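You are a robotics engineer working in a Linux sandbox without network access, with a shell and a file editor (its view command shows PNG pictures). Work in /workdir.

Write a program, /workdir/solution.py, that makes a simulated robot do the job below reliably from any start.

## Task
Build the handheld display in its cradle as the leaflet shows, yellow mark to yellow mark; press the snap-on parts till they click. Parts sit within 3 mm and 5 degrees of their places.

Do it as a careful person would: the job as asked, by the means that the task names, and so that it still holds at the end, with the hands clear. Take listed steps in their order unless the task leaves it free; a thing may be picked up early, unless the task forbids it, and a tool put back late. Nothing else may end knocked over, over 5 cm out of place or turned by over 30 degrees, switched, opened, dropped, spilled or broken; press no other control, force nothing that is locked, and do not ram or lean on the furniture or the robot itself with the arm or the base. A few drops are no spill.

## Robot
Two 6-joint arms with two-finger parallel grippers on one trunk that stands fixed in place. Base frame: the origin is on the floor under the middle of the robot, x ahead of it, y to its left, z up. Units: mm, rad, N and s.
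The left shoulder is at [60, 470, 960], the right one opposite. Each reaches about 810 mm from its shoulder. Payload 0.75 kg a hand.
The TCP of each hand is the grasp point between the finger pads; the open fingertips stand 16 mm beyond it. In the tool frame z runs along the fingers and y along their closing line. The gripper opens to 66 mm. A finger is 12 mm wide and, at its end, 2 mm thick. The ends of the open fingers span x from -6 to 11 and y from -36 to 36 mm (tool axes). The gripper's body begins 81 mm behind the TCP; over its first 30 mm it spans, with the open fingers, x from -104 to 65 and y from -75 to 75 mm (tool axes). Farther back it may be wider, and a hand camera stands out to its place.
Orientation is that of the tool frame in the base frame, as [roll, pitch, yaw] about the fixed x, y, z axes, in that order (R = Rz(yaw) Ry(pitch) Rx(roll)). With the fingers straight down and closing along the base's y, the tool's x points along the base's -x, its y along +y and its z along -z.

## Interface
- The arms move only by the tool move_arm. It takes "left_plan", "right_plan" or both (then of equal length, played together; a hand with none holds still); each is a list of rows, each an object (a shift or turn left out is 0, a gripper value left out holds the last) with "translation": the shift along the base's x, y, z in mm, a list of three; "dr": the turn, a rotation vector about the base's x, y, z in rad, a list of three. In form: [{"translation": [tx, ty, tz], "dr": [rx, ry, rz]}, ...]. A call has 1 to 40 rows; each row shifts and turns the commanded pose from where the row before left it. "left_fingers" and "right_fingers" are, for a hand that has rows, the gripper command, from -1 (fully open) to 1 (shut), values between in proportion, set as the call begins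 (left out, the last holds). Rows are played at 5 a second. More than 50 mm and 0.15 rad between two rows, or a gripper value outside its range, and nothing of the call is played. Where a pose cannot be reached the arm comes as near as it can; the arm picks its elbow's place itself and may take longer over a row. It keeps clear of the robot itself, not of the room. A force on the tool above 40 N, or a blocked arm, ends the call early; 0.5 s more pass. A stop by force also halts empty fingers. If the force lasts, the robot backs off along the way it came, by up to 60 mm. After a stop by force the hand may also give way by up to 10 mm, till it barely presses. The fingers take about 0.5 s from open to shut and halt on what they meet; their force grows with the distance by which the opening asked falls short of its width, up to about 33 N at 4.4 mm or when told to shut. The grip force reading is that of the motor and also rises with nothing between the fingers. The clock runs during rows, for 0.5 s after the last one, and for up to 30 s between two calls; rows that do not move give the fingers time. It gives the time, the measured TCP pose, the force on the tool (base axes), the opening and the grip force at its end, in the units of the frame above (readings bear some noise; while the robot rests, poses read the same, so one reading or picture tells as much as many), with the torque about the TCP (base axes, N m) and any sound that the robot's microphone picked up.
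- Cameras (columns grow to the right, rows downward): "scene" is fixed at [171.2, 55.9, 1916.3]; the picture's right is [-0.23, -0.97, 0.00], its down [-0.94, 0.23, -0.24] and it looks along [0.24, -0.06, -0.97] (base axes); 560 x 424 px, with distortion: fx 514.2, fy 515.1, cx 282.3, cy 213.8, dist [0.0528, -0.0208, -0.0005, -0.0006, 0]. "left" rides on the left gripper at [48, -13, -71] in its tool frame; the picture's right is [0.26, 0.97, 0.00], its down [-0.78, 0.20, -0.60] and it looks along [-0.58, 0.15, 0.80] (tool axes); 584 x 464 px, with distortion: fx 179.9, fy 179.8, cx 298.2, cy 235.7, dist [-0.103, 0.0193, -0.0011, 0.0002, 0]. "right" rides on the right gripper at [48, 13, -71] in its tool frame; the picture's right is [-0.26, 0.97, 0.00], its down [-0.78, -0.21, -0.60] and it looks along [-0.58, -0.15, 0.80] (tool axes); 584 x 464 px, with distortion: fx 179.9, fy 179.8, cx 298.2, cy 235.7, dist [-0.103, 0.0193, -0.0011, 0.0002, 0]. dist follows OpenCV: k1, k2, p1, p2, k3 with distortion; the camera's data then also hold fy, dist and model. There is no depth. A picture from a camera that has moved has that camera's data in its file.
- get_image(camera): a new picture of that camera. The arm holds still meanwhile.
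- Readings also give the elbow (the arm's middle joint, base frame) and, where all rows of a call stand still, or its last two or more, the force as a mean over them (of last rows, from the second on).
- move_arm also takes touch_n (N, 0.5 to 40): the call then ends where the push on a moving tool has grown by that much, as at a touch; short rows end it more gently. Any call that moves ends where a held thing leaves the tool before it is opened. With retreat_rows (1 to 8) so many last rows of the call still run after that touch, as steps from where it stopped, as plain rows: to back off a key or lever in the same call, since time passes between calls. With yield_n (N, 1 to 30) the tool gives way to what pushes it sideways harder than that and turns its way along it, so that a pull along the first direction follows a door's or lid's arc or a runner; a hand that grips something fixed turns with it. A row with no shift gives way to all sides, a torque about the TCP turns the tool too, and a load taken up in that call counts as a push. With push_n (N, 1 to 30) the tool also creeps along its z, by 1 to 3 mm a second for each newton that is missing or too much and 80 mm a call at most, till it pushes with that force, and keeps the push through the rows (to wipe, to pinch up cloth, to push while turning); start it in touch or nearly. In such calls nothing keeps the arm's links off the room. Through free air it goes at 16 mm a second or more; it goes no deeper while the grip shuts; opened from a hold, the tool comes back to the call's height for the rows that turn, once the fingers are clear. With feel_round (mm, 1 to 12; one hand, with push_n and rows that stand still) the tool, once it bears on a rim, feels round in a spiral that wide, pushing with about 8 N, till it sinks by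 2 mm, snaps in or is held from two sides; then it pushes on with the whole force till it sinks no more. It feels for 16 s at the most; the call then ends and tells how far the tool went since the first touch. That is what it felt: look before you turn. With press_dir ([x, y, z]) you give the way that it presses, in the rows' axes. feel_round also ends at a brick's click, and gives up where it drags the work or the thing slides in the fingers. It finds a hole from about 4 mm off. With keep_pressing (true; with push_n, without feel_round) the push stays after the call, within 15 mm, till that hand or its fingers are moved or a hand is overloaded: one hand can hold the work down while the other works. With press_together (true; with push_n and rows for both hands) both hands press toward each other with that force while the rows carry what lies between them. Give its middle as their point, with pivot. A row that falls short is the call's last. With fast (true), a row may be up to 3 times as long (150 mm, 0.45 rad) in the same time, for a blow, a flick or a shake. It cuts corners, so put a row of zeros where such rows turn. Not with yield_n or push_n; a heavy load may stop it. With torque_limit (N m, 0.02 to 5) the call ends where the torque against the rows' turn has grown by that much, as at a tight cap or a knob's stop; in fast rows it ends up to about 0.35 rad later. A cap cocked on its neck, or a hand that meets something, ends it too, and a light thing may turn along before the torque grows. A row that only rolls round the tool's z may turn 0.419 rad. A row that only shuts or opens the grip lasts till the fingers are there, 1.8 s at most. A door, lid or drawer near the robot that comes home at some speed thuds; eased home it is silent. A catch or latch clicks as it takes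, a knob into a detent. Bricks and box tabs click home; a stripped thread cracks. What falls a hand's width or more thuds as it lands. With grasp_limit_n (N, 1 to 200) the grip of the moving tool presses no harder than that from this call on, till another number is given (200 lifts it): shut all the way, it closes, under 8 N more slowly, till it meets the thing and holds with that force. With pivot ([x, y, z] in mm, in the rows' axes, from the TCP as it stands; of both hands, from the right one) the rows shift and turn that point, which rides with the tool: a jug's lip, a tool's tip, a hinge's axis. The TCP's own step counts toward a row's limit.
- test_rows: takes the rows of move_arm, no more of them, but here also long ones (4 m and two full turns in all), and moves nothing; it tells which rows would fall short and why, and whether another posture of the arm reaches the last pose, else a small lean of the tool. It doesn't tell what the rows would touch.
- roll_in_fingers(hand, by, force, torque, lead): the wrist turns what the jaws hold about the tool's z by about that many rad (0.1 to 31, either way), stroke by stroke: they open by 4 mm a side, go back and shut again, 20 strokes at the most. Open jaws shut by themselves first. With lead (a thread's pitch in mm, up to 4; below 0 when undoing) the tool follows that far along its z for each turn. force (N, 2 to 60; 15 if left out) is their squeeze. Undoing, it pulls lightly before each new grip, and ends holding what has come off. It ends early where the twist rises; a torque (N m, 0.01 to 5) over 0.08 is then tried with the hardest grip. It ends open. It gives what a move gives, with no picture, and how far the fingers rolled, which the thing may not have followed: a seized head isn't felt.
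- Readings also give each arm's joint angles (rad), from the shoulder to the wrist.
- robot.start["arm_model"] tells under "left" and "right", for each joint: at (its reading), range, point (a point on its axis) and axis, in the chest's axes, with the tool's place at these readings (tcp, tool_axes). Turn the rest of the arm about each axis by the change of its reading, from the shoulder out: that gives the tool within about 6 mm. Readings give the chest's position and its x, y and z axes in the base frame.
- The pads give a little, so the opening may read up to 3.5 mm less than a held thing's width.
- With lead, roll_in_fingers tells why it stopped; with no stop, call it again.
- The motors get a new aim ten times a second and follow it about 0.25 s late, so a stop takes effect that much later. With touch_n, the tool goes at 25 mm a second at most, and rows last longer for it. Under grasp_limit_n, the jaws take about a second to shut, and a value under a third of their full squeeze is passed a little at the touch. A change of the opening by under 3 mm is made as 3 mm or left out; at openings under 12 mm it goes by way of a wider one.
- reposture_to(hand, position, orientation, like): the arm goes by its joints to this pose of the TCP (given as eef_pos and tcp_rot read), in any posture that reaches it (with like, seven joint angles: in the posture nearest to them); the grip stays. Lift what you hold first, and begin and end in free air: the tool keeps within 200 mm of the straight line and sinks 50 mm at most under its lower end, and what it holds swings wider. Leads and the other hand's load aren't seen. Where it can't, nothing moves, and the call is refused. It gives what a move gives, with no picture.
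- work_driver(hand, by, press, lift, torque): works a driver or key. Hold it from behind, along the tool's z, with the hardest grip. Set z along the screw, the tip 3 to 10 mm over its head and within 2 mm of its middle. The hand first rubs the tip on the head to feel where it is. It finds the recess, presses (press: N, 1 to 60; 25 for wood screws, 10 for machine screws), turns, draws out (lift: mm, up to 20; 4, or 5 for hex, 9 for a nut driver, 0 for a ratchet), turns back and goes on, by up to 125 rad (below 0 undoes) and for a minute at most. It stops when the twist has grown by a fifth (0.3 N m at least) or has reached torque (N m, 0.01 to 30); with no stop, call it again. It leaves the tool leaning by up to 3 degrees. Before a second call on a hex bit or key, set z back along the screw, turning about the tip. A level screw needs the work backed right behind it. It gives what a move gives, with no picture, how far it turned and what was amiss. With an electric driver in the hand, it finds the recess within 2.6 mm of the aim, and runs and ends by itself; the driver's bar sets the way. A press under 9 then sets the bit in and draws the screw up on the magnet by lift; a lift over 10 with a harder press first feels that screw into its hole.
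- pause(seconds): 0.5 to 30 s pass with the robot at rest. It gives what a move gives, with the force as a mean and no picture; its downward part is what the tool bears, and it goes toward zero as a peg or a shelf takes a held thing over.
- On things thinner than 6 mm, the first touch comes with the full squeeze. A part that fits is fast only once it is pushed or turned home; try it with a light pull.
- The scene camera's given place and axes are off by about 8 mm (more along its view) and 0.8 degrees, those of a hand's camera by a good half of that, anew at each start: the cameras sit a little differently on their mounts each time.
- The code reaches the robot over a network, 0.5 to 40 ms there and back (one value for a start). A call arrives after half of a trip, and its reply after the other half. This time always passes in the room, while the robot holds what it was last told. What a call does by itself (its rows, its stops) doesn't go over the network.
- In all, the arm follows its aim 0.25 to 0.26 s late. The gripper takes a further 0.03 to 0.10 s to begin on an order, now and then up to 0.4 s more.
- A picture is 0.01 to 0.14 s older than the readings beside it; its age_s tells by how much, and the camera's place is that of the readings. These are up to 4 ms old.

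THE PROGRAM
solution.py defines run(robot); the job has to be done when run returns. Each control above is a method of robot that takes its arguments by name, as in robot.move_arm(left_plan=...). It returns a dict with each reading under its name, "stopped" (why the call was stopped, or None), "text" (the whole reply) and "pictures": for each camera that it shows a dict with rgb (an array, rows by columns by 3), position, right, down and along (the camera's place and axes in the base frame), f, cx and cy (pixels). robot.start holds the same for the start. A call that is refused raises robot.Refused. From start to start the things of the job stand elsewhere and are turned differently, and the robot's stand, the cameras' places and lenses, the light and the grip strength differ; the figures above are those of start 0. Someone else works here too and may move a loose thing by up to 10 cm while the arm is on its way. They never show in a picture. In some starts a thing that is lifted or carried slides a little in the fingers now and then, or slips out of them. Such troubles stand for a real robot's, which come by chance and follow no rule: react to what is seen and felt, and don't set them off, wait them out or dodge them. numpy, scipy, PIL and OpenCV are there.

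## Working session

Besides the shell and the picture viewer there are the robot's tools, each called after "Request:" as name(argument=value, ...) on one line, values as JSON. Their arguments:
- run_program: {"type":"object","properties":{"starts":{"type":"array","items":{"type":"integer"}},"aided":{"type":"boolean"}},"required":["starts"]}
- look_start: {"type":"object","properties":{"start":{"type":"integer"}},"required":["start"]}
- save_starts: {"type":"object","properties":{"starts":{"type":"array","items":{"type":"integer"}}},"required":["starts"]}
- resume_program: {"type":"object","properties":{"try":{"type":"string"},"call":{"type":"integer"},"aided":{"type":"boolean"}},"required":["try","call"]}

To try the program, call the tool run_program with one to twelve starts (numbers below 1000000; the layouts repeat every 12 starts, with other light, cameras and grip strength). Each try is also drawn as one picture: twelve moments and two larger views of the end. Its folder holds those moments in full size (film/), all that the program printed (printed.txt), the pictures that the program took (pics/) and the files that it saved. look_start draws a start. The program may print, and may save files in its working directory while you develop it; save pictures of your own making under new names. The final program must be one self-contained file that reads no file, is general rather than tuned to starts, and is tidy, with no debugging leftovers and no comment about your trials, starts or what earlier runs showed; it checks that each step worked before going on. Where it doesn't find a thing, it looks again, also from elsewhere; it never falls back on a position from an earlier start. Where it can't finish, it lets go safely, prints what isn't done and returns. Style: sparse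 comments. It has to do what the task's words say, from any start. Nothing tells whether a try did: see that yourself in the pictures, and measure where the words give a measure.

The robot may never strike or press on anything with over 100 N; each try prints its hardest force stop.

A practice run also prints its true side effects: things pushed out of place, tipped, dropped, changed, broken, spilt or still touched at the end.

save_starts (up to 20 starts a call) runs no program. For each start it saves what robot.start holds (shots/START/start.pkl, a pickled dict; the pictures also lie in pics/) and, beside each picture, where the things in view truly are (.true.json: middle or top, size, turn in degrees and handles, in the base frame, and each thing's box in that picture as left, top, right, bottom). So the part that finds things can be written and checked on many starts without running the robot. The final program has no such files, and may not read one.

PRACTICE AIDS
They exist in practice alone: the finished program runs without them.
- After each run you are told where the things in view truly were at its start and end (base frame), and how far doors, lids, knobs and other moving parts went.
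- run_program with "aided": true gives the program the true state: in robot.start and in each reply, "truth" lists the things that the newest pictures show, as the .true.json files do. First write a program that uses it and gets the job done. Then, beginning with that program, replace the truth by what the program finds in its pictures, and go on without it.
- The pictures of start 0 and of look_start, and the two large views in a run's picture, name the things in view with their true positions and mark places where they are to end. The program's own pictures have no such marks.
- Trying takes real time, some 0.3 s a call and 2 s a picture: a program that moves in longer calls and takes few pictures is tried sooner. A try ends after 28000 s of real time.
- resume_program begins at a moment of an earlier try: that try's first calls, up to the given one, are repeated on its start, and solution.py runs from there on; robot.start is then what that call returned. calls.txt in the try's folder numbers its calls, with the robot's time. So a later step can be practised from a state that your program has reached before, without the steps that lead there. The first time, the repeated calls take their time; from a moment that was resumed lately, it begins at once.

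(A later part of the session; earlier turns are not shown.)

```bash
cd /workdir && cat src/f_arm.py src/g_scene.py
```

```text
# ---------------------------------------------------------------- one arm

class Trouble(Exception):
    """A step did not work."""


class Arm:
    """An arm with its calibration. Joint angles `q` are as the motors read; poses are of the true fingers."""
    # joint offsets, shoulder and elbow sag, twists of base and tool, a twist that only holds near by, the camera's mount
    DOUBT = np.r_[[0.04] * 6, 0.01, 0.01, [3] * 3, [0.008] * 3, [2] * 3, [0.008] * 3, [0.35] * 3, [0.002] * 3,
                  5, 5, 8, [0.012] * 3]
    LOCAL, MOUNT = slice(20, 26), slice(26, 32)
    LONGEST = 597
    FRICTION = np.array([2.6, 0, 6, 2.7, 4.5, 2.5]) / 1000
    PLAY = np.array([2.7, 15, 7.5, 2.5, 3.8, 2.8]) / 1000
    STIFFNESS = np.array([240, 240, 227, 190, 190, 190]) * 1000
    REVERSAL = np.array([0.8, 0.5, 3, 2, 2, 2]) / 1000
    SCATTER = np.array([1.5, 2, 2, 2.5, 3, 3]) / 1000

    def __init__(self, robot, side, belief):
        self.robot, self.side, self.belief = robot, side, belief
        self.sign = 1 if side == "left" else -1
        model, chest = robot.start["arm_model"][side], np.array(robot.start["chest position"])
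        self.real = [i for i, (low, high) in enumerate(model["range"]) if high > low]
        self.zero, self.range, points, axes = (np.array(model[k])[self.real] for k in ("at", "range", "point", "axis"))
        self.points, self.axes = points + chest, axes / norm(axes)[:, None]
        self.tool = pose(model["tcp"] + chest, Rotation.from_matrix(np.transpose(model["tool_axes"])).as_matrix())
        self.mount = inv(self.stated_pose(robot.start)) @ View(robot.start["pictures"][side]).T
        self.errors, self.slot = np.zeros(len(self.DOUBT)), belief.join(self, self.DOUBT)
        self.trail, self.shoulder_play = np.array([0, 5, 7, -1, 0, 0]) / 1000, 0.045
        self.way, self.middle = np.zeros(6), np.zeros(6)
        self.command, self.held, self.sounds = None, None, ""
        self.read(robot.start)
        self.last_look = self.hand()

    def correct(self, change):
        self.errors += change

    def chain(self, q):
        """The tool pose that the robot reckons with, and its Jacobian."""
        T, centres, axes = np.eye(4), np.empty((6, 3)), np.empty((6, 3))
        for i, angle in enumerate(q - self.zero):
            centres[i], axes[i] = apply(T, self.points[i]), T[:3, :3] @ self.axes[i]
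            R = rotation(self.axes[i] * angle)
            T = T @ pose(self.points[i] - R @ self.points[i], R)
        T = T @ self.tool
        return T, np.c_[np.cross(axes, T[:3, 3] - centres), axes].T

    def hand(self, q=None, errors=None):
        q, e = self.q if q is None else q, self.errors if errors is None else errors
        sag = np.r_[0, e[6] * (np.sin(q[1]) - 0.7), e[7] * (np.sin(q[1] + q[2]) - 1), 0, 0, 0]
        base = pose(self.points[1])
        return base @ twist(e[8:14]) @ inv(base) @ self.chain(q + e[:6] + sag)[0] @ twist(e[14:20]) @ twist(e[20:26])

    def camera(self, errors=None):
        e = self.errors if errors is None else errors
        return self.hand(errors=e) @ self.mount @ twist(e[self.MOUNT])

    def sensitivity(self, frame, in_hand):
        """How each of the arm's errors makes a body at `frame` seem twisted to the camera."""
        T = self.camera()
        steps = np.diag(self.DOUBT) * 1e-3
        J = np.array([untwist(inv(T) @ self.camera(self.errors + d)) / d.sum() for d in steps]).T
        if in_hand:
            J[:, :self.MOUNT.start] = 0
        return -adjoint(inv(frame) @ T) @ J

    def look(self):
        keep = 0.9 * np.exp(-norm(gap(self.last_look, self.hand()) * LEVER) / 150)
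        slot = slice(self.slot.start + self.LOCAL.start, self.slot.start + self.LOCAL.stop)
        self.belief.rewrite(slot, self.belief.rows((slot, keep * np.eye(6))))
        self.belief.loosen(slot, np.sqrt(1 - keep ** 2) * self.DOUBT[self.LOCAL])
        self.errors[self.LOCAL] *= keep
        self.last_look = self.hand()
        view = View(self.robot.get_image(camera=self.side)["pictures"][self.side])
        view.T, view.fingers = self.camera(), self.fingers()
        return view

    def joints(self, goal, seed, model=None):
        q = np.array(seed, float)
        for _ in range(40):
            T, J = self.chain(q)
            miss = gap(model(q) if model else T, goal)
            if np.abs(miss * LEVER).max() < 0.005:
                return q
            J = J * LEVER[:, None]
            step = np.linalg.solve(J.T @ J + 25 * np.eye(6), J.T @ (miss * LEVER))
            q += step * min(1, 0.5 / np.abs(step).max())
            q[2] = max(q[2], 0.25)
        return None

    def solve(self, goal, spare=0):
        """Joint angles well within the arm's limits that put the fingers at `goal`, or None."""
        wrist = apply(goal, (0, 0, -200)) - self.points[1]
        if norm(wrist) > self.LONGEST + 15:
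            return None
        waist = -self.sign * np.arctan2(wrist[1], wrist[0])
        roll = wrap(waist + self.sign * np.arctan2(-goal[1, 0], -goal[0, 0]))
        q = self.joints(goal, (waist, 0.5, 1.1, 0, 1.4, roll), self.hand)
        if q is None:
            return None
        q = wrap(q)
        wrist = apply(self.chain(q)[0], (0, 0, -200)) - self.points[1]
        within = (q > self.range[:, 0] + 0.015) & (q < self.range[:, 1] - 0.015)
        return q if within.all() and norm(wrist) < self.LONGEST - spare else None

    def stated_pose(self, reply):
        turn = Rotation.from_euler("xyz", reply[self.side + "_tcp_rot"])
        return pose(reply[self.side + "_eef_pos"], turn.as_matrix())

    def read(self, reply):
        """The joint readings are coarse, so the tool's pose refines them."""
        angles = np.array(reply[self.side + "_joint angles"])[self.real]
        T, J = self.chain(angles)
        weight = 1 / np.array([0.05] * 3 + [0.0007] * 3) ** 2
        miss = gap(T, self.stated_pose(reply))
        self.q = angles + np.linalg.solve((J.T * weight) @ J + np.eye(6) / 0.0005 ** 2, (J.T * weight) @ miss)
        self.opening = reply[self.side + "_gripper_width"]
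        self.force = np.array(reply[self.side + "_contact_force"])
        self.reply = reply

    def lag(self, q, way):
        """How far the joints rest from their command after turning the given way."""
        lag = self.trail - self.FRICTION * way
        lag[1] += self.shoulder_play * self.load(q) * (1 - way[1]) / 2
        return lag

    @staticmethod
    def load(q):
        return 0.2 + 0.45 * np.sin(q[1] + 0.2) + 0.35 * np.sin(q[1] + q[2])

    def take_control(self, q):
        """Goes to `q` in free air, after which the robot's commanded pose is known."""
        self.aim, self.command = q, q - self.lag(q, self.way)
        T, like = self.chain(self.command)[0], np.zeros(7)
        like[self.real] = q
        self.read(self.robot.reposture_to(hand=self.side, position=T[:3, 3].tolist(), like=like.tolist(),
                                          orientation=Rotation.from_matrix(T[:3, :3]).as_euler("xyz").tolist()))

    def send(self, commands, **options):
        rows, T = [], self.chain(self.command)[0]
        for q in commands:
            step, T = gap(T, self.chain(q)[0]), self.chain(q)[0]
            count = int(max(norm(step[:3]) / 49, norm(step[3:]) / 0.148)) + 1
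            rows += [{"translation": (step[:3] / count).tolist(), "dr": (step[3:] / count).tolist()}] * count
        for i in range(0, len(rows), 40):
            self.read(self.robot.move_arm(**{self.side + "_plan": rows[i:i + 40]}, **options))
            if self.reply["stopped"]:
                print(self.side, "stopped:", self.reply["stopped"])
                self.command = self.aim = self.q
                return False
        self.command = commands[-1]
        return True

    def follow(self, path, learn=0.6, **options):
        """Drives through the joint angles in `path`, with each joint's friction taken up ahead."""
        self.aim = np.r_[self.q[0], self.aim[1:]]
        self.way[0] = 0
        commands = []
        for q in path:
            way = np.clip(self.way + (q - self.aim) / self.REVERSAL, -1, 1)
            if abs(way[1] - self.way[1]) > 0.5:
                commands.append(self.aim - self.lag(self.aim, way))
            self.aim, self.way = q, way
            commands.append(q - self.lag(q, way))
        if not self.send([*commands, commands[-1]], **options):
            return False
        J = self.chain(self.q)[1] / np.array([0.4] * 3 + [0.006] * 3)[:, None]
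        miss = learn * np.linalg.solve(J.T @ J + np.diag(self.SCATTER ** -2), J.T @ J @ (self.q - self.aim))
        if self.way[1] < 0.9:
            self.shoulder_play += 0.6 * learn * (self.q - self.aim)[1] * (self.way[1] < -0.9)
            miss *= [0, 0, 0.2, 0.2, 0.2, 0.2]
        self.trail += miss * [0.3, 1, 1, 1, 1, 1]
        self.middle = self.q - self.command + self.PLAY * self.way
        return True

    def nudge(self, point, target, **options):
        """One short step down that brings `point` of the hand to `target`, allowing for the joints' play.

        The commanded orientation stays as it is, because any turn scatters the arm by a millimetre.
        """
        before, (T, J) = self.q, self.chain(self.command)
        miss, per_mm = target - apply(self.hand(), point), np.linalg.inv(J)[:, :3]
        effect = np.array([apply(self.hand(before + d), point) - target + miss for d in 1e-3 * np.eye(6)]) * 1e3
        shift, rng = miss, np.random.default_rng(0)
        for width in (2.5, 0.8, 0.25):
            trial = np.vstack([shift, shift + width * rng.standard_normal((1500, 3))])
            turned = self.command + trial @ per_mm.T + self.middle - before
            turned -= np.clip(turned, -self.PLAY, self.PLAY)
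            risk = 0.14 * (trial - miss * [0, 0, 1])
            shift = trial[norm(np.c_[(turned @ effect - miss) * [1, 1, 0.5], risk]).argmin()]
        done = self.send([self.joints(shifted(T, shift), self.command)], **options)
        lag, slid = self.q - self.command, np.abs(self.q - before) > 7e-4
        self.way = np.where(slid, np.sign(self.q - before), self.way)
        seen = np.where(slid, lag + self.PLAY * self.way, np.clip(self.middle, lag - self.PLAY, lag + self.PLAY))
        self.middle += 0.5 * (seen - self.middle)
        self.aim = self.q
        return done

    def shift(self, d):
        done = self.send([self.joints(shifted(self.chain(self.command)[0], d), self.command)])
        self.aim = self.q
        return done

    def press(self, point):
        """Leans straight down on `point` of the hand, harder and harder till it clicks, and eases off again."""
        rest, start, down = self.command, apply(self.hand(), point), np.array([0, 0, -1])
        wrench = np.r_[down, np.cross(start - self.hand()[:3, 3], down)]
        per_newton = wrench @ self.chain(self.q)[1] / self.STIFFNESS
        for force in range(4, 50, 4):
            done = self.send([rest + force * per_newton] * 2)
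            say("   press", force, apply(self.hand(), point) - start, "F", self.force)
            clicked = "click" in self.reply["text"]
            if clicked or not done or self.force[2] > 34 or norm((apply(self.hand(), point) - start)[:2]) > 3.5:
                break
        if done:
            self.send([rest + share * force * per_newton for share in (0.75, 0.5, 0.25, 0, 0)])
        self.aim = self.q
        return clicked

    def move(self, goal, pace=30, **options):
        """Moves the fingers to `goal`, at `pace` mm a row, their height changing evenly."""
        q = self.solve(goal)
        if q is None:
            raise Trouble("a pose is out of reach")
        if norm(gap(self.hand(self.aim), self.hand())[:3]) > 4:
            self.aim = self.q
        start = self.hand(self.aim)
        count = int(1.4 * max(norm(gap(start, goal)[:3]) / pace, np.abs(q - self.aim).max() / 0.1)) + 1
        path = []
        for s in (1 - np.cos(np.arange(1, count + 1) * np.pi / count)) / 2:
            between = self.aim + s * (q - self.aim)
            if count > 3:
                rise = start[2, 3] + s * (goal[2, 3] - start[2, 3]) - self.hand(between)[2, 3]
                bend = np.array([0, 1, 0, 0, -1, 0])
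                between = between + bend * rise / (self.chain(between)[1][2] @ bend)
            path.append(between)
        return self.follow(path, **options)

    def fingers(self):
        T = self.hand()
        return [(shape, T @ pose((0, side * self.opening / 2, 0))) for side, shape in zip(SIDES, FINGERS)]

    def set_opening(self, opening, rows=3, **options):
        options[self.side + "_fingers"] = float(np.clip(1 - opening / 33, -1, 1))
        return self.send([self.command] * rows, **options)


# ---------------------------------------------------------------- the things and how they are seen

class Thing:
    """A body whose pose `T` is given in the base frame, or in the tool frame while a hand holds it."""

    def __init__(self, belief, kind, T):
        self.kind, self.shape, self.T = kind, SHAPES[kind], T
        self.ground, self.period = WAITING[kind][1:]
        self.holder, self.parent, self.score = None, None, 0.0
        self.slot = belief.join(self, [2, 2, 0.4, 0.003, 0.003, 0.03 if self.period else 1e-4])

    def correct(self, change):
        self.T = self.T @ twist(change)

    def pose(self):
        return self.holder.hand() @ self.T if self.holder else self.T

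    def rests_on(self, other):
        return self is other or self.parent is not None and self.parent.rests_on(other)


class Scene:
    def __init__(self, robot):
        self.belief, self.things = Belief(), []
        self.arms = [Arm(robot, side, self.belief) for side in ("left", "right")]

    def add(self, kind, T):
        self.things.append(Thing(self.belief, kind, T))
        return self.things[-1]

    def bodies(self, without=None):
        return [(t.shape, t.pose()) for t in self.things if t is not without]

    def loosen(self, thing, sigmas):
        """The thing may have shifted, and with it all that rests on it."""
        G = self.belief.rows(*((t.slot, adjoint(inv(t.pose()) @ thing.pose()).T)
                               for t in self.things if t.rests_on(thing))).T * sigmas
        self.belief.P += G @ G.T

    def reset(self, thing, T, sigmas, parent=None, holder=None):
        """Gives the thing a new pose, known to `sigmas` relative to its parent."""
        thing.T, thing.parent, thing.holder = T, parent, holder
        tie = (parent.slot, adjoint(inv(T) @ parent.T)) if parent else (thing.slot, np.zeros((6, 6)))
        self.belief.rewrite(thing.slot, self.belief.rows(tie))
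        self.belief.loosen(thing.slot, sigmas)

    @staticmethod
    def evidence(fit, view):
        """The twist that a fit reports, and its covariance with what the models leave out."""
        doubt = np.linalg.inv(fit.info + np.diag([1 / 60 ** 2] * 3 + [1.0] * 3))
        sight = apply(inv(fit.frame), view.T[:3, 3])
        blur = 0.25 / (norm(fit.edges.uv.std(0)) + 1)
        floor = np.diag(np.square([0.1 + 0.0008 * norm(sight)] * 3 + [0.003 + 0.6 * blur] * 2 + [0.002]))
        floor[:3, :3] += np.outer(sight, sight) * (0.001 + blur) ** 2
        return doubt @ fit.pull, doubt + floor

    def measure(self, arm, view, thing, slack=np.zeros(6), least=0.4):
        """Refines the belief with the thing's edges in `view`. If they disagree, it has moved by up to `slack`."""
        frame, view.T = thing.pose(), arm.camera()
        H = self.belief.rows((thing.slot, np.eye(6)), (arm.slot, arm.sensitivity(frame, thing.holder is arm)))
        known = H @ self.belief.P @ H.T
        others = [*self.bodies(thing), *arm.fingers(), *((s, frame @ T) for s, T in thing.ground)]
        shape = shaded(view, thing.shape, frame, others) if thing.holder else thing.shape
        fit = Fit(view, [(shape, frame)], frame, known + np.diag(np.square(slack) + FUZZ ** 2), others)
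        thing.score, thing.fit = fit.score, fit
        if fit.count < 12 or fit.score < least:
            return False
        miss, noise = self.evidence(fit, view)
        thing.surprise = miss @ np.linalg.solve(known + noise, miss)
        if miss @ np.linalg.solve(known + noise + np.diag(np.square(slack) + FUZZ ** 2), miss) > 22:
            return False
        if thing.surprise > 16:
            self.loosen(thing, slack)
        self.belief.update(H, miss, noise)
        return True

    def fit_fingers(self, arm, view):
        """Finds the camera's place on the gripper from the fingers in its picture."""
        hand, fingers = arm.hand(), arm.fingers()
        H = self.belief.rows((arm.slot, arm.sensitivity(hand, True)))
        known, view.T = H @ self.belief.P @ H.T, arm.camera()
        seeds = [np.zeros(6)]
        if np.trace(known) > 9:
            seeds += [side * np.r_[d, 0, 0, 0] for d in root(known[:3, :3]).T * 1.3 for side in SIDES]
        fits = [Fit(view, [(s, hand @ twist(d) @ inv(hand) @ T) for s, T in fingers], hand @ twist(d),
                    known + np.diag(FUZZ ** 2), self.bodies()) for d in seeds]
        fit, seed = max(zip(fits, seeds), key=lambda pair: pair[0].score)
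        arm.fit = fit
        if fit.score > 0.4:
            miss, noise = self.evidence(fit, view)
            self.belief.update(H, miss + seed, noise)
        return fit.score > 0.4

    def candidates(self, arm, view, kind, foot=None, count=3):
        """Places where `view` shows a part of this kind, each with a mark for how surely."""
        (usual, ground, period), shape, found = WAITING[kind], SHAPES[kind], []
        foot, ground = (usual, ground) if foot is None else (foot, [])
        for first in sightings(view, shape, foot, ground, period, count):
            S = arm.sensitivity(first, False)
            doubt = S @ self.belief.P[arm.slot, arm.slot] @ S.T + np.diag(np.square([50, 50, 1, 0.005, 0.005, 1]))
            near = np.array([3, 3, np.inf, np.inf, np.inf, 0.06 if period else 1e-3])
            doubt = np.linalg.inv(np.linalg.inv(doubt) + np.diag(near ** -2))
            for T in (first, first @ flat(0, 0, 0, np.pi))[:2 if period > np.pi else 1]:
                fit = Fit(view, [(shape, T)], T, doubt, [*view.fingers, *((s, T @ U) for s, U in ground)])
                if fit.score > 0.3:
                    others = [*view.fingers, *((s, fit.frame @ U) for s, U in ground)]
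                    whole = view.shows(view.project(apply(fit.frame, shape.corners))).mean()
                    mark = fit.score * likeness(view, shape, fit.frame, others) * whole * fit.count / (fit.count + 4)
                    found.append((mark, flat(*fit.frame[:2, 3], foot, yaw_of(fit.frame)), view))
        return found


FUZZ = np.array([0.3, 0.3, 0.5, 0.005, 0.005, 0.004])
```

```bash
cd /workdir && cat src/h_job.py; cat show.py ov.py cmp.py edit.py
```

```text
# ---------------------------------------------------------------- the job

# base, seat: the part it is put on, and where.  grip: how far behind the part's middle and how high the fingers end.
# mouth, leave, short: heights over the seat where it may first touch, where it is let go, and what it may lack of that.
# spread: the opening on letting go.  tilt: how much lower one corner goes in.  press: the opening for pressing it home.
Step = namedtuple("Step", "kind base seat width grip squeeze mouth leave short spread tilt press", defaults=(0, None))
STEPS = [
    Step("shell", "cradle", (0, 0, 10), 57.7, (0, 5), 25, 10.5, 0, 2.5, 66),
    Step("speaker", "shell", (30.2, 0, 3.9), 27.7, (1, 5), 20, 3, 0, 1.7, 35),
    Step("battery", "shell", (-20, 0, 4.7), 33.5, (2, 4), 20, 2, 0, 1.3, 39),
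    *(Step("spacer", "shell", (*post, 3.8), 12, (1, 7.5), 20, 20.2, 7, 8, 20) for post in POSTS),
    Step("board", "shell", (0, 0, 16.8), 46, (0, -2), 20, 7.2, 1, 2.5, 56),
    Step("frame", "board", (-20, 0, 3), 46, (22, 6.5), 16, 3.4, 0, 2, 58),
    Step("light guide", "frame", (0, 0, 5.8), 40, (1, -0.7), 7, 6.2, 0, 3, 58, 3.5),
    Step("diffuser", "frame", (0, 0, 8.8), 40, (1, -2), 4, 3.2, 0, 2, 58, -3.2),
    Step("screen", "frame", (0, 0, 9.8), 40, (1, -1.5), 6, 2.2, 0, 1.5, 58, 3),
    Step("bezel", "frame", (0, 0, 8), 50.4, (1, 0.5), 12, 4, 0, 3, 60, press=41),
    Step("cover", "shell", (0, 0, 12.8), 58, (0, 8), 25, 12, 0, 4, 66, press=44),
    Step("red cap", "board", (27, 16, 19.5), 12.8, (1, 5), 20, 5, 0, 4, 19, press=0),
    Step("yellow cap", "board", (27, 0, 19.5), 12.8, (1, 5), 20, 5, 0, 4, 19, press=0),
    Step("green cap", "board", (27, -16, 19.5), 12.8, (1, 5), 20, 5, 0, 4, 19, press=0),
    Step("knob", "board", (54, 0, 19.5), 21.5, (1, 7), 20, 9, 0, 6, 28, press=0)]

TIP = np.array([-2.3, 0, 16.5])
BODY = [(-104, y, z) for y in range(-75, 76, 10) for z in (-81, -111)]
CARRY = 836
# places of a hand: x, y on its own side, z, heading inwards and lean in degrees
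PARK = (380, 520, 930, 90, 0)
SURVEY = [(480, 480, 885, 90, 0), (480, 360, 885, 90, 0), (480, 240, 885, 90, 0), (480, 110, 885, 90, 8)]
ROUND_CRADLE = [(490, 40, 850, 90, 20), (470, 60, 840, 135, 20), (450, 30, 840, 60, 30), (430, 40, 850, 20, 25),
                (500, 0, 835, 90, 28)]


def station(arm, place):
    x, y, z, heading, lean = place
    return pose((x, arm.sign * y, z), leaning(-arm.sign * heading * DEG, lean * DEG))


def raised(T, height):
    return shifted(T, (0, 0, height))


def grip_pose(step, heading, lean):
    """The hand's pose in the frame of the part that it grips."""
    back, height = step.grip
    return flat(0, 0, height, heading) @ pose((-back, 0, 0), leaning(0, lean)) @ pose(-TIP)


class Job(Scene):
    def __init__(self, robot):
        super().__init__(robot)
        self.built, self.seen = {}, []

    # ---- finding things

    def calibrate(self, arm):
        """Learns the arm's errors from the cradle as seen from several sides."""
        for count, place in enumerate(ROUND_CRADLE):
            arm.move(station(arm, place))
            view = arm.look()
            if count == 0:
                self.fit_fingers(arm, view)
                view.T = arm.camera()
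                mark, T, _ = max(self.candidates(arm, view, "cradle"), key=lambda found: found[0])
                if "cradle" not in self.built:
                    self.built["cradle"] = self.add("cradle", T)
                    self.loosen(self.built["cradle"], np.array([30, 30, 0, 0, 0, 0.1]))
                cradle, level = self.built["cradle"], [0, 1, 5]
                H = self.belief.rows((cradle.slot, np.eye(6)), (arm.slot, arm.sensitivity(cradle.T, False)))
                self.belief.update(H[level], untwist(inv(cradle.T) @ T)[level], np.diag([5, 5, 0.05]) ** 2)
            self.measure(arm, view, cradle)
            if count < 2:
                self.belief.loosen(arm.slot, np.r_[0.15 * arm.DOUBT[:20], np.zeros(12)])

    def survey(self, arm):
        found = []
        for place in SURVEY[::-1]:
            arm.move(station(arm, place))
            view = arm.look()
            self.fit_fingers(arm, view)
            self.measure(arm, view, self.built["cradle"])
            view.T = arm.camera()
            for kind in {step.kind for step in STEPS}:
                found += [(*one, kind) for one in self.candidates(arm, view, kind, count=6 if kind == "spacer" else 3)]
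        return found

    def vacant(self, kind, T, without=None):
        """Whether a part of this kind could lie at `T` without sharing its place with a known thing."""
        gaps = [norm(np.maximum(np.abs(apply(inv(t.T), T[:3, 3])[:2]) - t.shape.high[:2], 0))
                for t in self.things if t is not without]
        return abs(T[1, 3]) < 560 and min(gaps) > 0.7 * min(SHAPES[kind].high[:2])

    def assign(self, found):
        """Takes the surest sightings first; no two things share a place."""
        wanted = [step.kind for step in STEPS]
        for mark, T, view, kind in sorted(found, key=lambda one: -one[0]):
            if mark > 0.15 and kind in wanted and self.vacant(kind, T):
                wanted.remove(kind)
                thing = self.add(kind, T)
                self.loosen(thing, np.array([3, 3, 0, 0, 0, 0.02 * bool(thing.period)]))
                seen, _, on, _ = colours(view, thing.shape, T, view.fingers)
                thing.blueness, thing.mark = np.median(tint(seen[on]) @ (-1, 0, 1)), mark
        sheets = sorted((t for t in self.things if t.kind in ("diffuser", "light guide")), key=lambda t: t.blueness)
        if len(sheets) == 2:
            for thing, kind in zip(sheets, ("diffuser", "light guide")):
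                thing.kind, thing.shape = kind, SHAPES[kind]

    # ---- planning

    def headroom(self, hand, opening, without):
        """The least height of the fingers and the gripper's body over what lies under or close beside them."""
        pts = np.vstack([BODY, *(f.pts[f.pts[:, 2] > -25] + (0, side * opening / 2, 0) for side, f in zip(SIDES, FINGERS))])
        pts = (apply(hand, pts)[:, None] + np.array([(*p, 0) for p in rect(3, 3)])).reshape(-1, 3)
        eye = hand[:3, 3] + (0, 0, 20000)
        return (cast(self.bodies(without), eye, (pts - eye) / norm(pts - eye)[:, None])[0] - norm(pts - eye)).min()

    def headings(self, arm, step, thing, T, lean, opening):
        """The cost and heading of the best way to hold the part at `T`, for each heading that works."""
        aside = np.arctan2(*(T[:2, 3] - arm.points[1, :2])[::-1])
        ways = {}
        for heading in (0, 180) if thing.period else range(0, 360, 15):
            inwards = -arm.sign * wrap(yaw_of(T) + heading * DEG - aside) / DEG
            hand = T @ grip_pose(step, heading * DEG, lean * DEG)
            if -75 < inwards < 110 and all(arm.solve(raised(hand, up), 5) is not None for up in (0, 60)):
                ways[heading] = (abs(inwards - 30) / 40 + 0.7 * (inwards < 8)
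                                 + 2 * max(0, 3 - max(self.headroom(hand, opening, thing), -3)))
        return ways

    def plan(self, step, thing):
        """The arm, the lean, and the headings in the part's frame for taking it and for setting it down."""
        options = []
        # At a lean of 30 degrees the camera looks straight down on the fingertips.
        for lean, arm in product(sorted(range(9, 43, 3), key=lambda lean: abs(lean - 31)), self.arms):
            cost = abs(lean - 31) / 4
            if any(option[0] < cost + 1 for option in options) or arm.sign * thing.T[1, 3] < -100:
                continue
            takes = self.headings(arm, step, thing, thing.T, lean, min(step.width + 14, 66))
            puts = self.headings(arm, step, thing, self.entry(arm, step)[0], lean, step.spread) if takes else {}
            options += [(takes[a] + puts[b] + cost, arm, lean * DEG, a * DEG, b * DEG)
                        for a, b in product(takes, puts) if a == b or thing.period <= np.pi]
        if not options:
            raise Trouble("no grip on the %s is within reach" % thing.kind)
        return min(options, key=lambda option: option[0])[1:]

    # ---- handling

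    def travel(self, arm, goal):
        """Up, across, and down on to `goal`."""
        start = arm.hand()
        far = norm(gap(start, goal)[:2]) > 25
        level = max(CARRY if far else 0, goal[2, 3] + 10)
        if start[2, 3] < level - 4:
            arm.move(raised(start, level - start[2, 3]), pace=15)
        if far:
            arm.move(raised(goal, level - goal[2, 3]))
        arm.move(goal, pace=8)

    def inspect(self, arm, thing=None, least=0.4):
        """Takes a picture, and measures in it the work in the cradle and the thing. Returns whether that was seen."""
        view = arm.look()
        marks = [self.built[kind] for kind in ("cradle", "shell", "board", "frame", "cover") if kind in self.built]
        near = norm(gap(arm.hand(), marks[0].T)[:2]) < 150
        for mark in marks if near else ():
            if mark is not thing:
                self.measure(arm, view, mark, self.slack(mark), 0.35)
        return thing is not None and self.measure(arm, view, thing, self.slack(thing), least)

    @staticmethod
    def slack(thing):
        turn = 0.02 * bool(thing.period)
        if thing.holder:
            return np.array([1.5, 0.1, 1.5, 0.02, 0.05, turn])
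        return np.array([1, 1, 0.1, 0, 0, turn]) * (0 if thing.kind == "cradle" else 0.5 if thing.parent else 4)

    def jostle(self):
        """Whatever lies loose in the cradle may have slid within its guides."""
        for kind, play in (("shell", 0.4), ("board", 0.25), ("frame", 0.7)):
            if kind in self.built:
                self.loosen(self.built[kind], play * np.array([1, 0.8, 0, 0, 0, 0.5 / self.built[kind].shape.high[0]]))

    @staticmethod
    def lower(arm, point, target, mouth, leeway):
        """Comes down in short steps till `point` of the hand is at `target`; lines up before it passes `mouth`.

        Returns the height that is left if something is in the way.
        """
        free, waits = [arm.force[2]], 0
        for _ in range(25):
            miss = apply(arm.hand(), point) - target
            height, pressing = miss[2], arm.force[2] - np.median(free)
            say("   nudge", miss, "F", arm.force)
            if height < 0.4 or pressing > 3.5:
                break
            drop = min(height, 2.8)
            if height > mouth + 1:
                free.append(arm.force[2])
            if mouth + 0.3 < height < mouth + 3.5 and norm(miss[:2]) > leeway and waits < 4:
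                drop, waits = max(0.3, (height - mouth - 1) / 2), waits + 1
            arm.nudge(point, target + (0, 0, height - drop))
        return height

    def find(self, thing, arm):
        """Looks for a thing that is not where it was: first near by, then all over the bench."""
        last = thing.pose()[:3, 3]
        thing.holder, thing.parent, thing.T = None, None, flat(*last[:2], 0)
        usual = WAITING[thing.kind][0]
        arm.set_opening(66)
        near = pose((*last[:2], 880), arm.hand()[:3, :3])
        spots = [(arm, near)] if arm.solve(near) is not None else []
        spots += [(a, station(a, place)) for a in sorted(self.arms, key=lambda a: a is not arm) for place in SURVEY]
        for arm, spot in spots:
            self.make_way(arm)
            self.travel(arm, spot)
            view = arm.look()
            found = [one for foot in (None, BENCH_Z + 2)[:1 + (usual > 744)]
                     for one in self.candidates(arm, view, thing.kind, foot, 6) if self.vacant(thing.kind, one[1], thing)]
            say("  find", [(round(m, 2), T[:3, 3]) for m, T, _ in found])
            mark, T, _ = max(found, key=lambda one: one[0], default=(0, None, None))
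            if mark > 0.25:
                thing.ground = WAITING[thing.kind][1] if T[2, 3] == usual else []
                self.reset(thing, T, np.array([2, 2, 0.4 if T[2, 3] == usual else 2, 0.003, 0.003, 0.03 if thing.period else 1e-4]))
                return
        raise Trouble("the %s is nowhere to be seen" % thing.kind)

    def make_way(self, arm):
        for other in self.arms:
            if other is not arm and abs(other.hand()[1, 3]) < 500:
                self.travel(other, station(other, PARK))

    def check_hold(self, arm, step, thing):
        if not -4 < arm.opening - step.width < 2.5:
            raise Trouble("the %s is not in the fingers" % thing.kind)

    def take(self, arm, step, thing, heading, lean):
        grip = grip_pose(step, heading, lean)
        clear = max(thing.shape.face - step.grip[1], 0)
        self.travel(arm, raised(thing.T @ grip, clear + 35))
        arm.set_opening(min(step.width + 14, 66))
        if not self.inspect(arm, thing):
            raise Trouble("the %s is not where it was" % thing.kind)
        arm.move(raised(thing.T @ grip, clear + 10), pace=8)
        if not self.inspect(arm, thing):
            raise Trouble("the %s is not where it was" % thing.kind)
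        self.lower(arm, TIP, apply(thing.T @ grip, TIP), 0, 1)
        arm.set_opening(0, rows=10, grasp_limit_n=step.squeeze)
        say("  gripped", arm.opening, arm.reply[arm.side + "_grip_force"], arm.force)
        self.check_hold(arm, step, thing)
        T = inv(arm.hand()) @ thing.T @ flat(0, 0, 0, gap(thing.T @ grip, arm.hand())[5])
        T[1, 3] = 0
        thing.ground = []
        self.reset(thing, T, np.array([0.7, 0.15, 0.5, 0.015, 0.015, 0.015 if thing.period else 1e-4]), holder=arm)
        arm.move(raised(arm.hand(), CARRY - arm.hand()[2, 3]), pace=12)
        self.check_hold(arm, step, thing)

    def seat(self, step):
        return self.built[step.base].T @ pose(step.seat)

    def entry(self, arm, step):
        """The pose in which the part is set down, its lowest point, and the way in which it then slides.

        A sheet has too little room to go in flat. It goes in with one corner low and slides till that corner
        meets the pocket's, in a direction for which only the waist has to turn.
        """
        seat, size = raised(self.seat(step), step.leave), SHAPES[step.kind].high
        if not step.tilt:
            return seat, np.zeros(3), np.zeros(3)
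        way = np.cross(seat[:3, 3] - arm.points[1], (0, 0, np.sign(step.tilt)))
        x, y = np.sign(way @ seat[:3, :2])
        turn = rotation(np.array([-y / size[1], x / size[0], 0]) * abs(step.tilt) / 2)
        corner = size * (x, y, 0)
        return seat @ pose(corner - (1.8 * x, 1.8 * y, 0), turn) @ pose(-corner), corner, way / norm(way)

    def slide(self, arm, step, thing, corner, way):
        seat = self.seat(step)
        for _ in range(4):
            lack = ((corner - apply(inv(seat) @ thing.pose(), corner)) * np.sign(corner))[:2].max() + 0.8
            say("   slide", apply(inv(seat) @ thing.pose(), corner) - corner, "F", arm.force)
            if lack < 0.3:
                break
            arm.shift(way * min(1.4 * lack + 0.5, 3))
        return apply(inv(seat) @ thing.pose(), corner)[2]

    def overlook(self, arm, spot):
        """Brings the camera straight over `spot`, with the fingers out of its way."""
        arm.move(raised(arm.hand(), CARRY - arm.hand()[2, 3]), pace=8)
        arm.set_opening(66)
        over = shifted(arm.hand(), (spot - arm.camera()[:3, 3]) * [1, 1, 0])
        if arm.solve(over) is not None:
            arm.move(over)

    def put(self, arm, step, thing, turn):
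        def goal(height):
            return raised(self.entry(arm, step)[0] @ flat(0, 0, 0, turn) @ inv(thing.T), height)

        def report(word):
            say("  " + word, untwist(inv(self.seat(step) @ flat(0, 0, 0, turn * (word != "left"))) @ thing.pose()) * [1, 1, 1, 1e3, 1e3, 1e3])

        for attempt in range(5):
            self.travel(arm, pose((*apply(self.built["cradle"].T, (0, -85, 0))[:2], max(CARRY, goal(25)[2, 3])), goal(0)[:3, :3]))
            self.check_hold(arm, step, thing)
            self.belief.loosen(thing.slot, 0.5 * self.slack(thing) * (attempt > 0))
            self.inspect(arm, thing)
            for height in (30, 10):
                self.travel(arm, goal(step.mouth + height))
                self.check_hold(arm, step, thing)
                self.inspect(arm, thing, 0.6)
            report("hover")
            T, corner, way = self.entry(arm, step)
            beyond = 2 if step.tilt else 0
            left = self.lower(arm, apply(thing.T, corner), apply(T, corner) - (0, 0, beyond), step.mouth - step.leave + beyond,
                              1.0 if step.tilt else 0.6)
            if step.tilt:
                left = self.slide(arm, step, thing, corner, way)
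            self.check_hold(arm, step, thing)
            self.jostle()
            self.inspect(arm, thing, 0.6)
            report("down")
            if left < step.short:
                break
        else:
            raise Trouble("the %s does not go in" % thing.kind)
        arm.set_opening(step.spread, rows=5)
        self.jostle()
        self.reset(thing, self.seat(step), np.array([0.7, 0.7, 0.3 if step.press is None else 1.5, 0.004, 0.004, 0.012 if thing.period else 1e-4]), parent=self.built[step.base])
        self.overlook(arm, thing.T[:3, 3])
        self.inspect(arm, thing)
        report("left")
        self.built[step.kind] = thing

    def snap(self, arm, step, thing, heading, lean):
        def hand():
            return thing.T @ grip_pose(step._replace(grip=(0, thing.shape.face)), heading, lean)

        arm.set_opening(step.press, rows=6)
        self.travel(arm, raised(hand(), 12))
        self.inspect(arm, thing)
        self.lower(arm, TIP, apply(hand(), TIP) - (0, 0, 6), 8, 0.8)
        say("  touch", apply(inv(self.seat(step)) @ arm.hand(), TIP) - (0, 0, thing.shape.face))
        clicked = arm.press(TIP)
        say("  pressed", clicked, apply(inv(self.seat(step)) @ arm.hand(), TIP) - (0, 0, thing.shape.face))
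        self.jostle()
        self.reset(thing, self.seat(step), np.array([0.3, 0.3, 0.7, 0.004, 0.004, 0.005 if thing.period else 1e-4]), parent=self.built[step.base])
        self.overlook(arm, thing.T[:3, 3])
        self.inspect(arm, thing)

    def fit(self, step):
        thing = next(t for t in self.things if t.kind == step.kind and not t.parent)
        for attempt in range(4):
            arm, lean, taking, putting = self.plan(step, thing)
            say(step.kind, arm.side, np.array([lean, taking, putting]) / DEG)
            self.make_way(arm)
            if thing.period <= np.pi:
                turn = taking - putting * bool(thing.period)
                thing.T, taking = thing.T @ flat(0, 0, 0, turn), taking - turn
            try:
                self.take(arm, step, thing, taking, lean)
                self.put(arm, step, thing, putting - taking)
                self.way = arm, step, thing, putting, lean
                return
            except Trouble as trouble:
                say("TROUBLE", trouble)
                if thing.holder and arm.opening > step.width - 4:
                    raise
                self.find(thing, arm)

    def prepare(self):
        found = []
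        for arm in self.arms:
            arm.take_control(arm.solve(station(arm, PARK)))
        for arm in self.arms:
            self.fit_fingers(arm, arm.look())
            self.calibrate(arm)
            found += self.survey(arm)
            arm.move(station(arm, PARK))
        self.assign(found)
# show.py run [from to] [filter-out regex]: say.txt merged with truth of selected things
import sys,re
from lib import *
d=glob.glob('/workdir/runs/'+sys.argv[1]+'*')[0]
lo,hi=(int(sys.argv[2]),int(sys.argv[3])) if len(sys.argv)>3 else (0,99999)
skip=sys.argv[4] if len(sys.argv)>4 else 'see (cradle|shell)'
names=sys.argv[5].split(',') if len(sys.argv)>5 else []
T={e[0]:e[4].get('truth',[]) for e in loadlog(d)} if names else {}
last=None
for l in open(d+'/say.txt'):
    m=re.match(r'\d+',l)
    if not m: print(l.rstrip());continue
    n=int(m.group())
    if lo<=n<=hi and not re.search(skip,l):
        t=' | '.join('%s %s y%d t%d'%(t['name'].split()[-1][:5],' '.join('%d'%c for c in t['centre']),t.get('yaw',0),t.get('tilt',0)) for t in T.get(n,[]) if any(k in t['name'] for k in names))
        print(re.sub(r'\[ ','[',re.sub(' +',' ',l.rstrip())),('  >> '+t) if t!=last and t else '');last=t
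# ov.py rundir n1 n2 ... : overlays of fits
import sys
from replay import *
def fits(d):
    F=[]
    with open(d+'/fits.pkl','rb') as f:
        while True:
            try: F.append(pickle.load(f))
            except Exception: break
    return F
if __name__=='__main__':
    d=glob.glob('runs/'+sys.argv[1]+'*')[0];F=fits(d);P={p['n']:p for p in pics(d)}
    a=sys.argv[2:];s=2;box=(110,80,470,350);dots=True;cols=2
    if a[0]=='z': s=4;box=(210,180,390,320);a=a[1:]
    if a[0]=='m': s=3;box=(180,150,420,330);a=a[1:]
    if a[0]=='f': s=1.3;box=(0,0,584,400);a=a[1:]
    if a[0]=='n': dots=False;a=a[1:]
    ims=[]
    for n in map(int,a):
        im=cv2.resize((255*(P[n]['rgb'][box[1]:box[3],box[0]:box[2]]/255.)**.85).astype(np.uint8),None,fx=s,fy=s,interpolation=cv2.INTER_CUBIC)
        for e in F:
            if e[0]==n and dots:
                for u,g in zip(e[4],e[5]): cv2.circle(im,tuple((((u-box[:2]+.5)*s-.5)*8).astype(int).tolist()),6,(0,255,0) if g>.5 else (255,0,255),-1,cv2.LINE_AA,3)
        cv2.putText(im,str(n),(5,20),0,.7,(255,255,0),2);ims.append(im)
    sheet(ims,2,'tmp/a.png')
# cmp.py run scale x0 y0 x1 y1 calls...: picture | render, by logged fits
import sys
from replay import *
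from ov import fits
G=load(*'abcdefg');globals().update({k:G[k] for k in ('View','Fit','SHAPES','FINGERS','pose','untwist','inv')})
d=glob.glob('runs/'+sys.argv[1]+'*')[0];P={p['n']:p for p in pics(d)};F=fits(d)
s=float(sys.argv[2]);box=tuple(map(int,sys.argv[3:7]));ims=[]
for N in map(int,sys.argv[7:]):
    E=[e for e in F if e[0]==N];v=View(P[N]);v.T=E[0][6]
    sc=[(SHAPES[e[2]],e[7]) for e in E]+[(s_,E[0][8]@pose((0,k*E[0][9]/2,0))) for k,s_ in zip((-1,1),FINGERS)]
    ims.append(cv2.resize((255*(P[N]['rgb'][box[1]:box[3],box[0]:box[2]]/255.)**.75).astype(np.uint8),None,fx=s,fy=s,interpolation=cv2.INTER_CUBIC))
    ims.append((255*(render(G,v,sc,box,s)/255.)**.75).astype(np.uint8))
sheet(ims,2,'tmp/a.png')
def sub(f,*pairs):
    import glob
    f=glob.glob('/workdir/src/%s_*.py'%f)[0] if len(f)==1 else f
    s=open(f).read()
    for a,b in pairs:
        assert s.count(a)>=1,(f,a)
        s=s.replace(a,b)
    open(f,'w').write(s)
def cut(f,a,b,new):
    import glob
    f=glob.glob('/workdir/src/%s_*.py'%f)[0] if len(f)==1 else f
    s=open(f).read();i=s.index(a);j=s.index(b,i) if b else len(s)
    open(f,'w').write(s[:i]+new+s[j:])
```

```bash
cd /workdir && ls runs | tail -12; cat lib.py; cat replay.py; python3 show.py 024_start113 800 1100 'see (cradle|shell)|nudge|press ' knob,wheel | tail -60
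```

```text
019_start108
020_start108
020_start109
021_start109
022_start109
023_start109
023_start110
023_start111
024_start112
024_start113
024_start114
024_start115
import numpy as np, cv2, json, pickle
from scipy.spatial.transform import Rotation as Rot
def loadcam(p):
    d=json.load(open(p.replace('.png','.json')))
    d['rgb']=cv2.imread(p)[:,:,::-1].copy()
    return d
def KD(c):
    return np.array([[c['f'],0,c['cx']],[0,c['fy'],c['cy']],[0,0,1.]]),np.array(c['dist'],float)
def camR(c):
    return np.array([c['right'],c['down'],c['along']],float).T
def ray(c,uv):
    K,D=KD(c)
    p=cv2.undistortPointsIter(np.array(uv,float).reshape(-1,1,2),K,D,None,None,(cv2.TERM_CRITERIA_COUNT,50,0)).reshape(-1,2)
    return np.c_[p,np.ones(len(p))]@camR(c).T
def onz(c,uv,z):
    r=ray(c,uv);o=np.array(c['position'])
    return o+r*((z-o[2])/r[:,2])[:,None]
def proj(c,P):
    K,D=KD(c)
    q=(np.array(P,float).reshape(-1,3)-np.array(c['position']))@camR(c)
    return cv2.projectPoints(q,np.zeros(3),np.zeros(3),K,D)[0].reshape(-1,2)
import glob
def rundir(n):
    return sorted(glob.glob('/workdir/runs/%03d_*'%n))[0] if isinstance(n,int) else n
def loadlog(n):
    out=[]
    with open(rundir(n)+'/log.pkl','rb') as f:
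        while True:
            try: out.append(pickle.load(f))
            except Exception: break
    return out
def Rm(rpy): return Rot.from_euler('xyz',rpy).as_matrix()
def sheet(ims,cols,path,scale=1):
    ims=[cv2.resize(i,None,fx=scale,fy=scale,interpolation=cv2.INTER_CUBIC) if scale!=1 else i for i in ims]
    h=max(i.shape[0] for i in ims);w=max(i.shape[1] for i in ims)
    rows=(len(ims)+cols-1)//cols
    o=np.zeros((rows*h,cols*w,3),np.uint8)
    for k,i in enumerate(ims): o[k//cols*h:k//cols*h+i.shape[0],k%cols*w:k%cols*w+i.shape[1]]=i
    cv2.imwrite(path,o[:,:,::-1])
def plot(panels,path,W=1500,H=170):
    cols=[(0,0,200),(200,0,0),(0,140,0),(0,140,200),(160,0,160),(90,90,90)]
    out=[]
    for P in panels:
        im=np.full((H,W,3),255,np.uint8)
        P=[np.array(s,float) for s in P]; P=[np.c_[np.arange(len(s)),s] if s.ndim==1 else s for s in P]
        A=np.vstack(P);lo=np.nanmin(A,0);hi=np.nanmax(A,0)+1e-9
        f=lambda s:np.c_[50+(s[:,0]-lo[0])/(hi[0]-lo[0])*(W-60),H-8-(s[:,1]-lo[1])/(hi[1]-lo[1])*(H-16)]
        st=10**np.floor(np.log10((hi[1]-lo[1])/2.0));st*= 1 if (hi[1]-lo[1])/st<8 else 2 if (hi[1]-lo[1])/st<14 else 5
        for v in np.arange(np.ceil(lo[1]/st)*st,hi[1],st):
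            y=int(f(np.array([[0,v]]))[0,1]);cv2.line(im,(50,y),(W,y),(220,220,220));cv2.putText(im,'%g'%round(v,4),(2,y+4),0,0.4,(0,0,0))
        for s,c in zip(P,cols):
            q=f(s).astype(np.int32);cv2.polylines(im,[q],False,c,1,cv2.LINE_AA)
            for x in q: cv2.circle(im,tuple(map(int,x)),1,c,-1)
        im[-1]=0;out.append(im)
    cv2.imwrite(path,np.vstack(out))
def pics(n):
    out=[];last=None
    for i,name,tag,a,r in loadlog(n):
        if 'left_eef_pos' in r: last=r
        if name=='get_image':
            h=a['camera'];p=dict(r['pictures'][h]);p.update(n=i,tag=tag,hand=h,read=last);out.append(p)
    return out
def crop(im,x0,y0,x1,y1,s=3,gamma=1.0,grid=20):
    c=im[y0:y1,x0:x1]
    c=(255*(c/255.)**gamma).astype(np.uint8)
    c=cv2.resize(c,None,fx=s,fy=s,interpolation=cv2.INTER_CUBIC)
    if grid:
        for x in range(-(-x0//grid)*grid,x1,grid):
            X=int((x-x0+.5)*s);cv2.line(c,(X,0),(X,6),(255,255,0));cv2.putText(c,str(x),(X-10,17),0,.35,(255,255,0))
        for y in range(-(-y0//grid)*grid,y1,grid):
            Y=int((y-y0+.5)*s);cv2.line(c,(0,Y),(6,Y),(255,255,0));cv2.putText(c,str(y),(8,Y+4),0,.35,(255,255,0))
    return c
from devtools import *
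import time
class Fake:
    def __init__(s,d):
        s.L=loadlog(d);s.start=s.L[0][4];s.P=pics(d)
    def get_image(s,camera): return {'pictures':{camera:s.cur}}
    def goto(s,arm,p): s.cur=p;arm.read(p['read']);return arm.look()
865 see board OK 0.39 n28 s3 [0.4 -0.5 0.1 0.7 0.5 -8.3] 
865 see frame NO 0.00 n0 s0 [0. 0. 0. 0. 0. 0.] 
865 see cover OK 0.62 n240 s0 [0.2 -0.2 0.1 0.5 0.2 0.8] 
865 see green cap OK 0.67 n12 s1 [-0. -0. -0.5 0.7 -1.9 -0. ] 
867 see board NO 0.34 n31 s0 [-0.2 -0.1 -0. -0.3 0.2 -0.7] 
867 see frame NO 0.00 n0 s0 [0. 0. 0. 0. 0. 0.] 
867 see cover OK 0.63 n259 s0 [0.1 -0.1 0.2 1.1 -1. 0.6] 
867 see green cap NO 0.52 n13 s0 [0. -0. -0.2 1.5 0.9 -0. ] 
867 hover [-0.4 -1.5 13.8 -1.6 -0.2 2.5] 
875 see board NO 0.32 n34 s0 [0.8 -0.2 0.1 -0.2 0.8 -2.2] 
875 see frame NO 0.00 n0 s0 [0. 0. 0. 0. 0. 0.] 
875 see cover OK 0.67 n262 s1 [0.5 -0.1 0.1 0.7 -0.2 1.5] 
875 see green cap NO 0.34 n12 s0 [0. -0. -0. 0.1 -0. -0. ] 
875 down [0.5 0.1 1.4 -3.3 -2.5 8.1] 
880 see board NO 0.00 n0 s0 [0. 0. 0. 0. 0. 0.] 
880 see frame NO 0.00 n0 s0 [0. 0. 0. 0. 0. 0.] 
880 see cover OK 0.65 n264 s0 [0. -0.1 0.2 0.6 -0.1 2.5] 
880 see green cap OK 0.46 n20 s0 [0. 0.1 -0.1 -0. 0. 0. ] 
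880 left [0. 0. -0.1 -0. 0. -0. ] 
880 CHECKPOINT 16p 
883 see board NO 0.30 n33 s0 [0. -0.1 0. -0.3 0.4 -1.1] 
883 see frame NO 0.00 n0 s0 [0. 0. 0. 0. 0. 0.] 
883 see cover OK 0.64 n255 s0 [-0. 0. 0.1 0.8 -0.4 0.4] 
883 see green cap NO 0.00 n0 s0 [0. 0. 0. 0. 0. 0.] 
891 touch [-1.5 1.2 1.5] 
892 TEXT ['heard: snap'] 
899 pressed False [-0.2 -0.7 0.8] 
903 see board NO 0.46 n10 s0 [0.3 -0.1 0. 0.1 0.1 -1.2] 
903 see frame NO 0.00 n0 s0 [0. 0. 0. 0. 0. 0.] 
903 see cover OK 0.67 n266 s1 [0.4 -0.2 0.2 0.5 0.7 1.1] 
903 see green cap OK 0.47 n20 s0 [0.1 -0.1 0.1 0. 0.1 -0. ] 
903 CHECKPOINT 17 
903 knob right [30. 30. 165.] 
908 see knob NO 0.00 n0 s0 [0. 0. 0. 0. 0. 0.] 
908 TROUBLE the knob is not where it was 
912 find [(np.float64(0.59), array([700.4, -389.6, 746. ])), (np.float64(0.0), array([727.6, -367.2, 746. ])), (np.float64(0.24), array([654.3, -241.9, 746. ])), (np.float64(0.0), array([725.9, -362. , 746. ])), (np.float64(0.18), array([669.1, -232.4, 742. ])), (np.float64(0.09), array([734.9, -174.2, 742. ]))] 
912 knob right [30. 30. 165.] 
915 see knob NO 0.00 n0 s0 [0. 0. 0. 0. 0. 0.] 
915 TROUBLE the knob is not where it was 
919 find [(np.float64(0.58), array([700.8, -389.7, 746. ])), (np.float64(0.0), array([729.9, -374.9, 746. ])), (np.float64(0.0), array([715.7, -326. , 746. ])), (np.float64(0.0), array([728.4, -369. , 746. ])), (np.float64(0.08), array([733.9, -174.7, 742. ])), (np.float64(0.17), array([668.7, -232.6, 742. ])), (np.float64(0.0), array([941.6, -425.6, 742. ]))] 
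919 knob right [30. 30. 165.] 
922 see knob NO 0.00 n0 s0 [0. 0. 0. 0. 0. 0.] 
922 TROUBLE the knob is not where it was 
926 find [(np.float64(0.57), array([700.6, -390.3, 746. ])), (np.float64(0.0), array([719.5, -338.3, 746. ])), (np.float64(0.0), array([717.3, -329.4, 746. ])), (np.float64(0.0), array([730.1, -373.4, 746. ])), (np.float64(0.18), array([669.8, -232.7, 742. ]))] 
926 knob right [30. 30. 165.] 
929 see knob NO 0.00 n0 s0 [0. 0. 0. 0. 0. 0.] 
929 TROUBLE the knob is not where it was 
933 find [(np.float64(0.57), array([700.5, -391.2, 746. ])), (np.float64(0.0), array([729.4, -374.6, 746. ])), (np.float64(0.11), array([722. , -384.4, 746. ])), (np.float64(0.0), array([727.5, -368. , 746. ])), (np.float64(0.18), array([668.7, -232.7, 742. ])), (np.float64(0.0), array([941.2, -425.6, 742. ])), (np.float64(0.07), array([735.1, -175. , 742. ]))] 
933 CHECKPOINT 17p 
938 see board OK 0.35 n31 s1 [0.4 -0.4 0. 0.5 0.5 -6.4] 
938 see frame NO 0.00 n0 s0 [0. 0. 0. 0. 0. 0.] 
938 see cover OK 0.63 n255 s0 [0.1 -0. 0.1 0.8 -1.2 0.9] 
938 see green cap NO 0.00 n0 s0 [0. 0. 0. 0. 0. 0.] 
946 touch [-0.3 1.1 0.8] 
954 pressed False [0.4 1.2 0.9] 
958 see board OK 0.45 n12 s1 [0.1 0.5 0. -0.4 -0.1 7.1] 
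958 see frame NO 0.00 n0 s0 [0. 0. 0. 0. 0. 0.] 
958 see cover OK 0.66 n268 s2 [-0.2 0.6 0.1 -0.3 -0.6 3. ] 
958 see green cap OK 0.50 n20 s0 [-0.1 0.2 -0.1 -0.2 -0. -0. ] 
958 CHECKPOINT 18 
```

```bash
cd /workdir && python3 ov.py 024_start113 n 908 912 880 903; ls runs/024_start113; 
```

```text
calls.txt
cp_0.pkl
cp_1.pkl
cp_10.pkl
cp_11.pkl
cp_12.pkl
cp_12p.pkl
cp_13.pkl
cp_13p.pkl
cp_14.pkl
cp_14p.pkl
cp_15.pkl
cp_15p.pkl
cp_16.pkl
cp_16p.pkl
cp_17.pkl
cp_17p.pkl
cp_18.pkl
cp_2.pkl
cp_3.pkl
cp_4.pkl
cp_5.pkl
cp_6.pkl
cp_7.pkl
cp_8.pkl
cp_9.pkl
film
film.png
fits.pkl
log.pkl
pics
printed.txt
say.txt
solution.py
```

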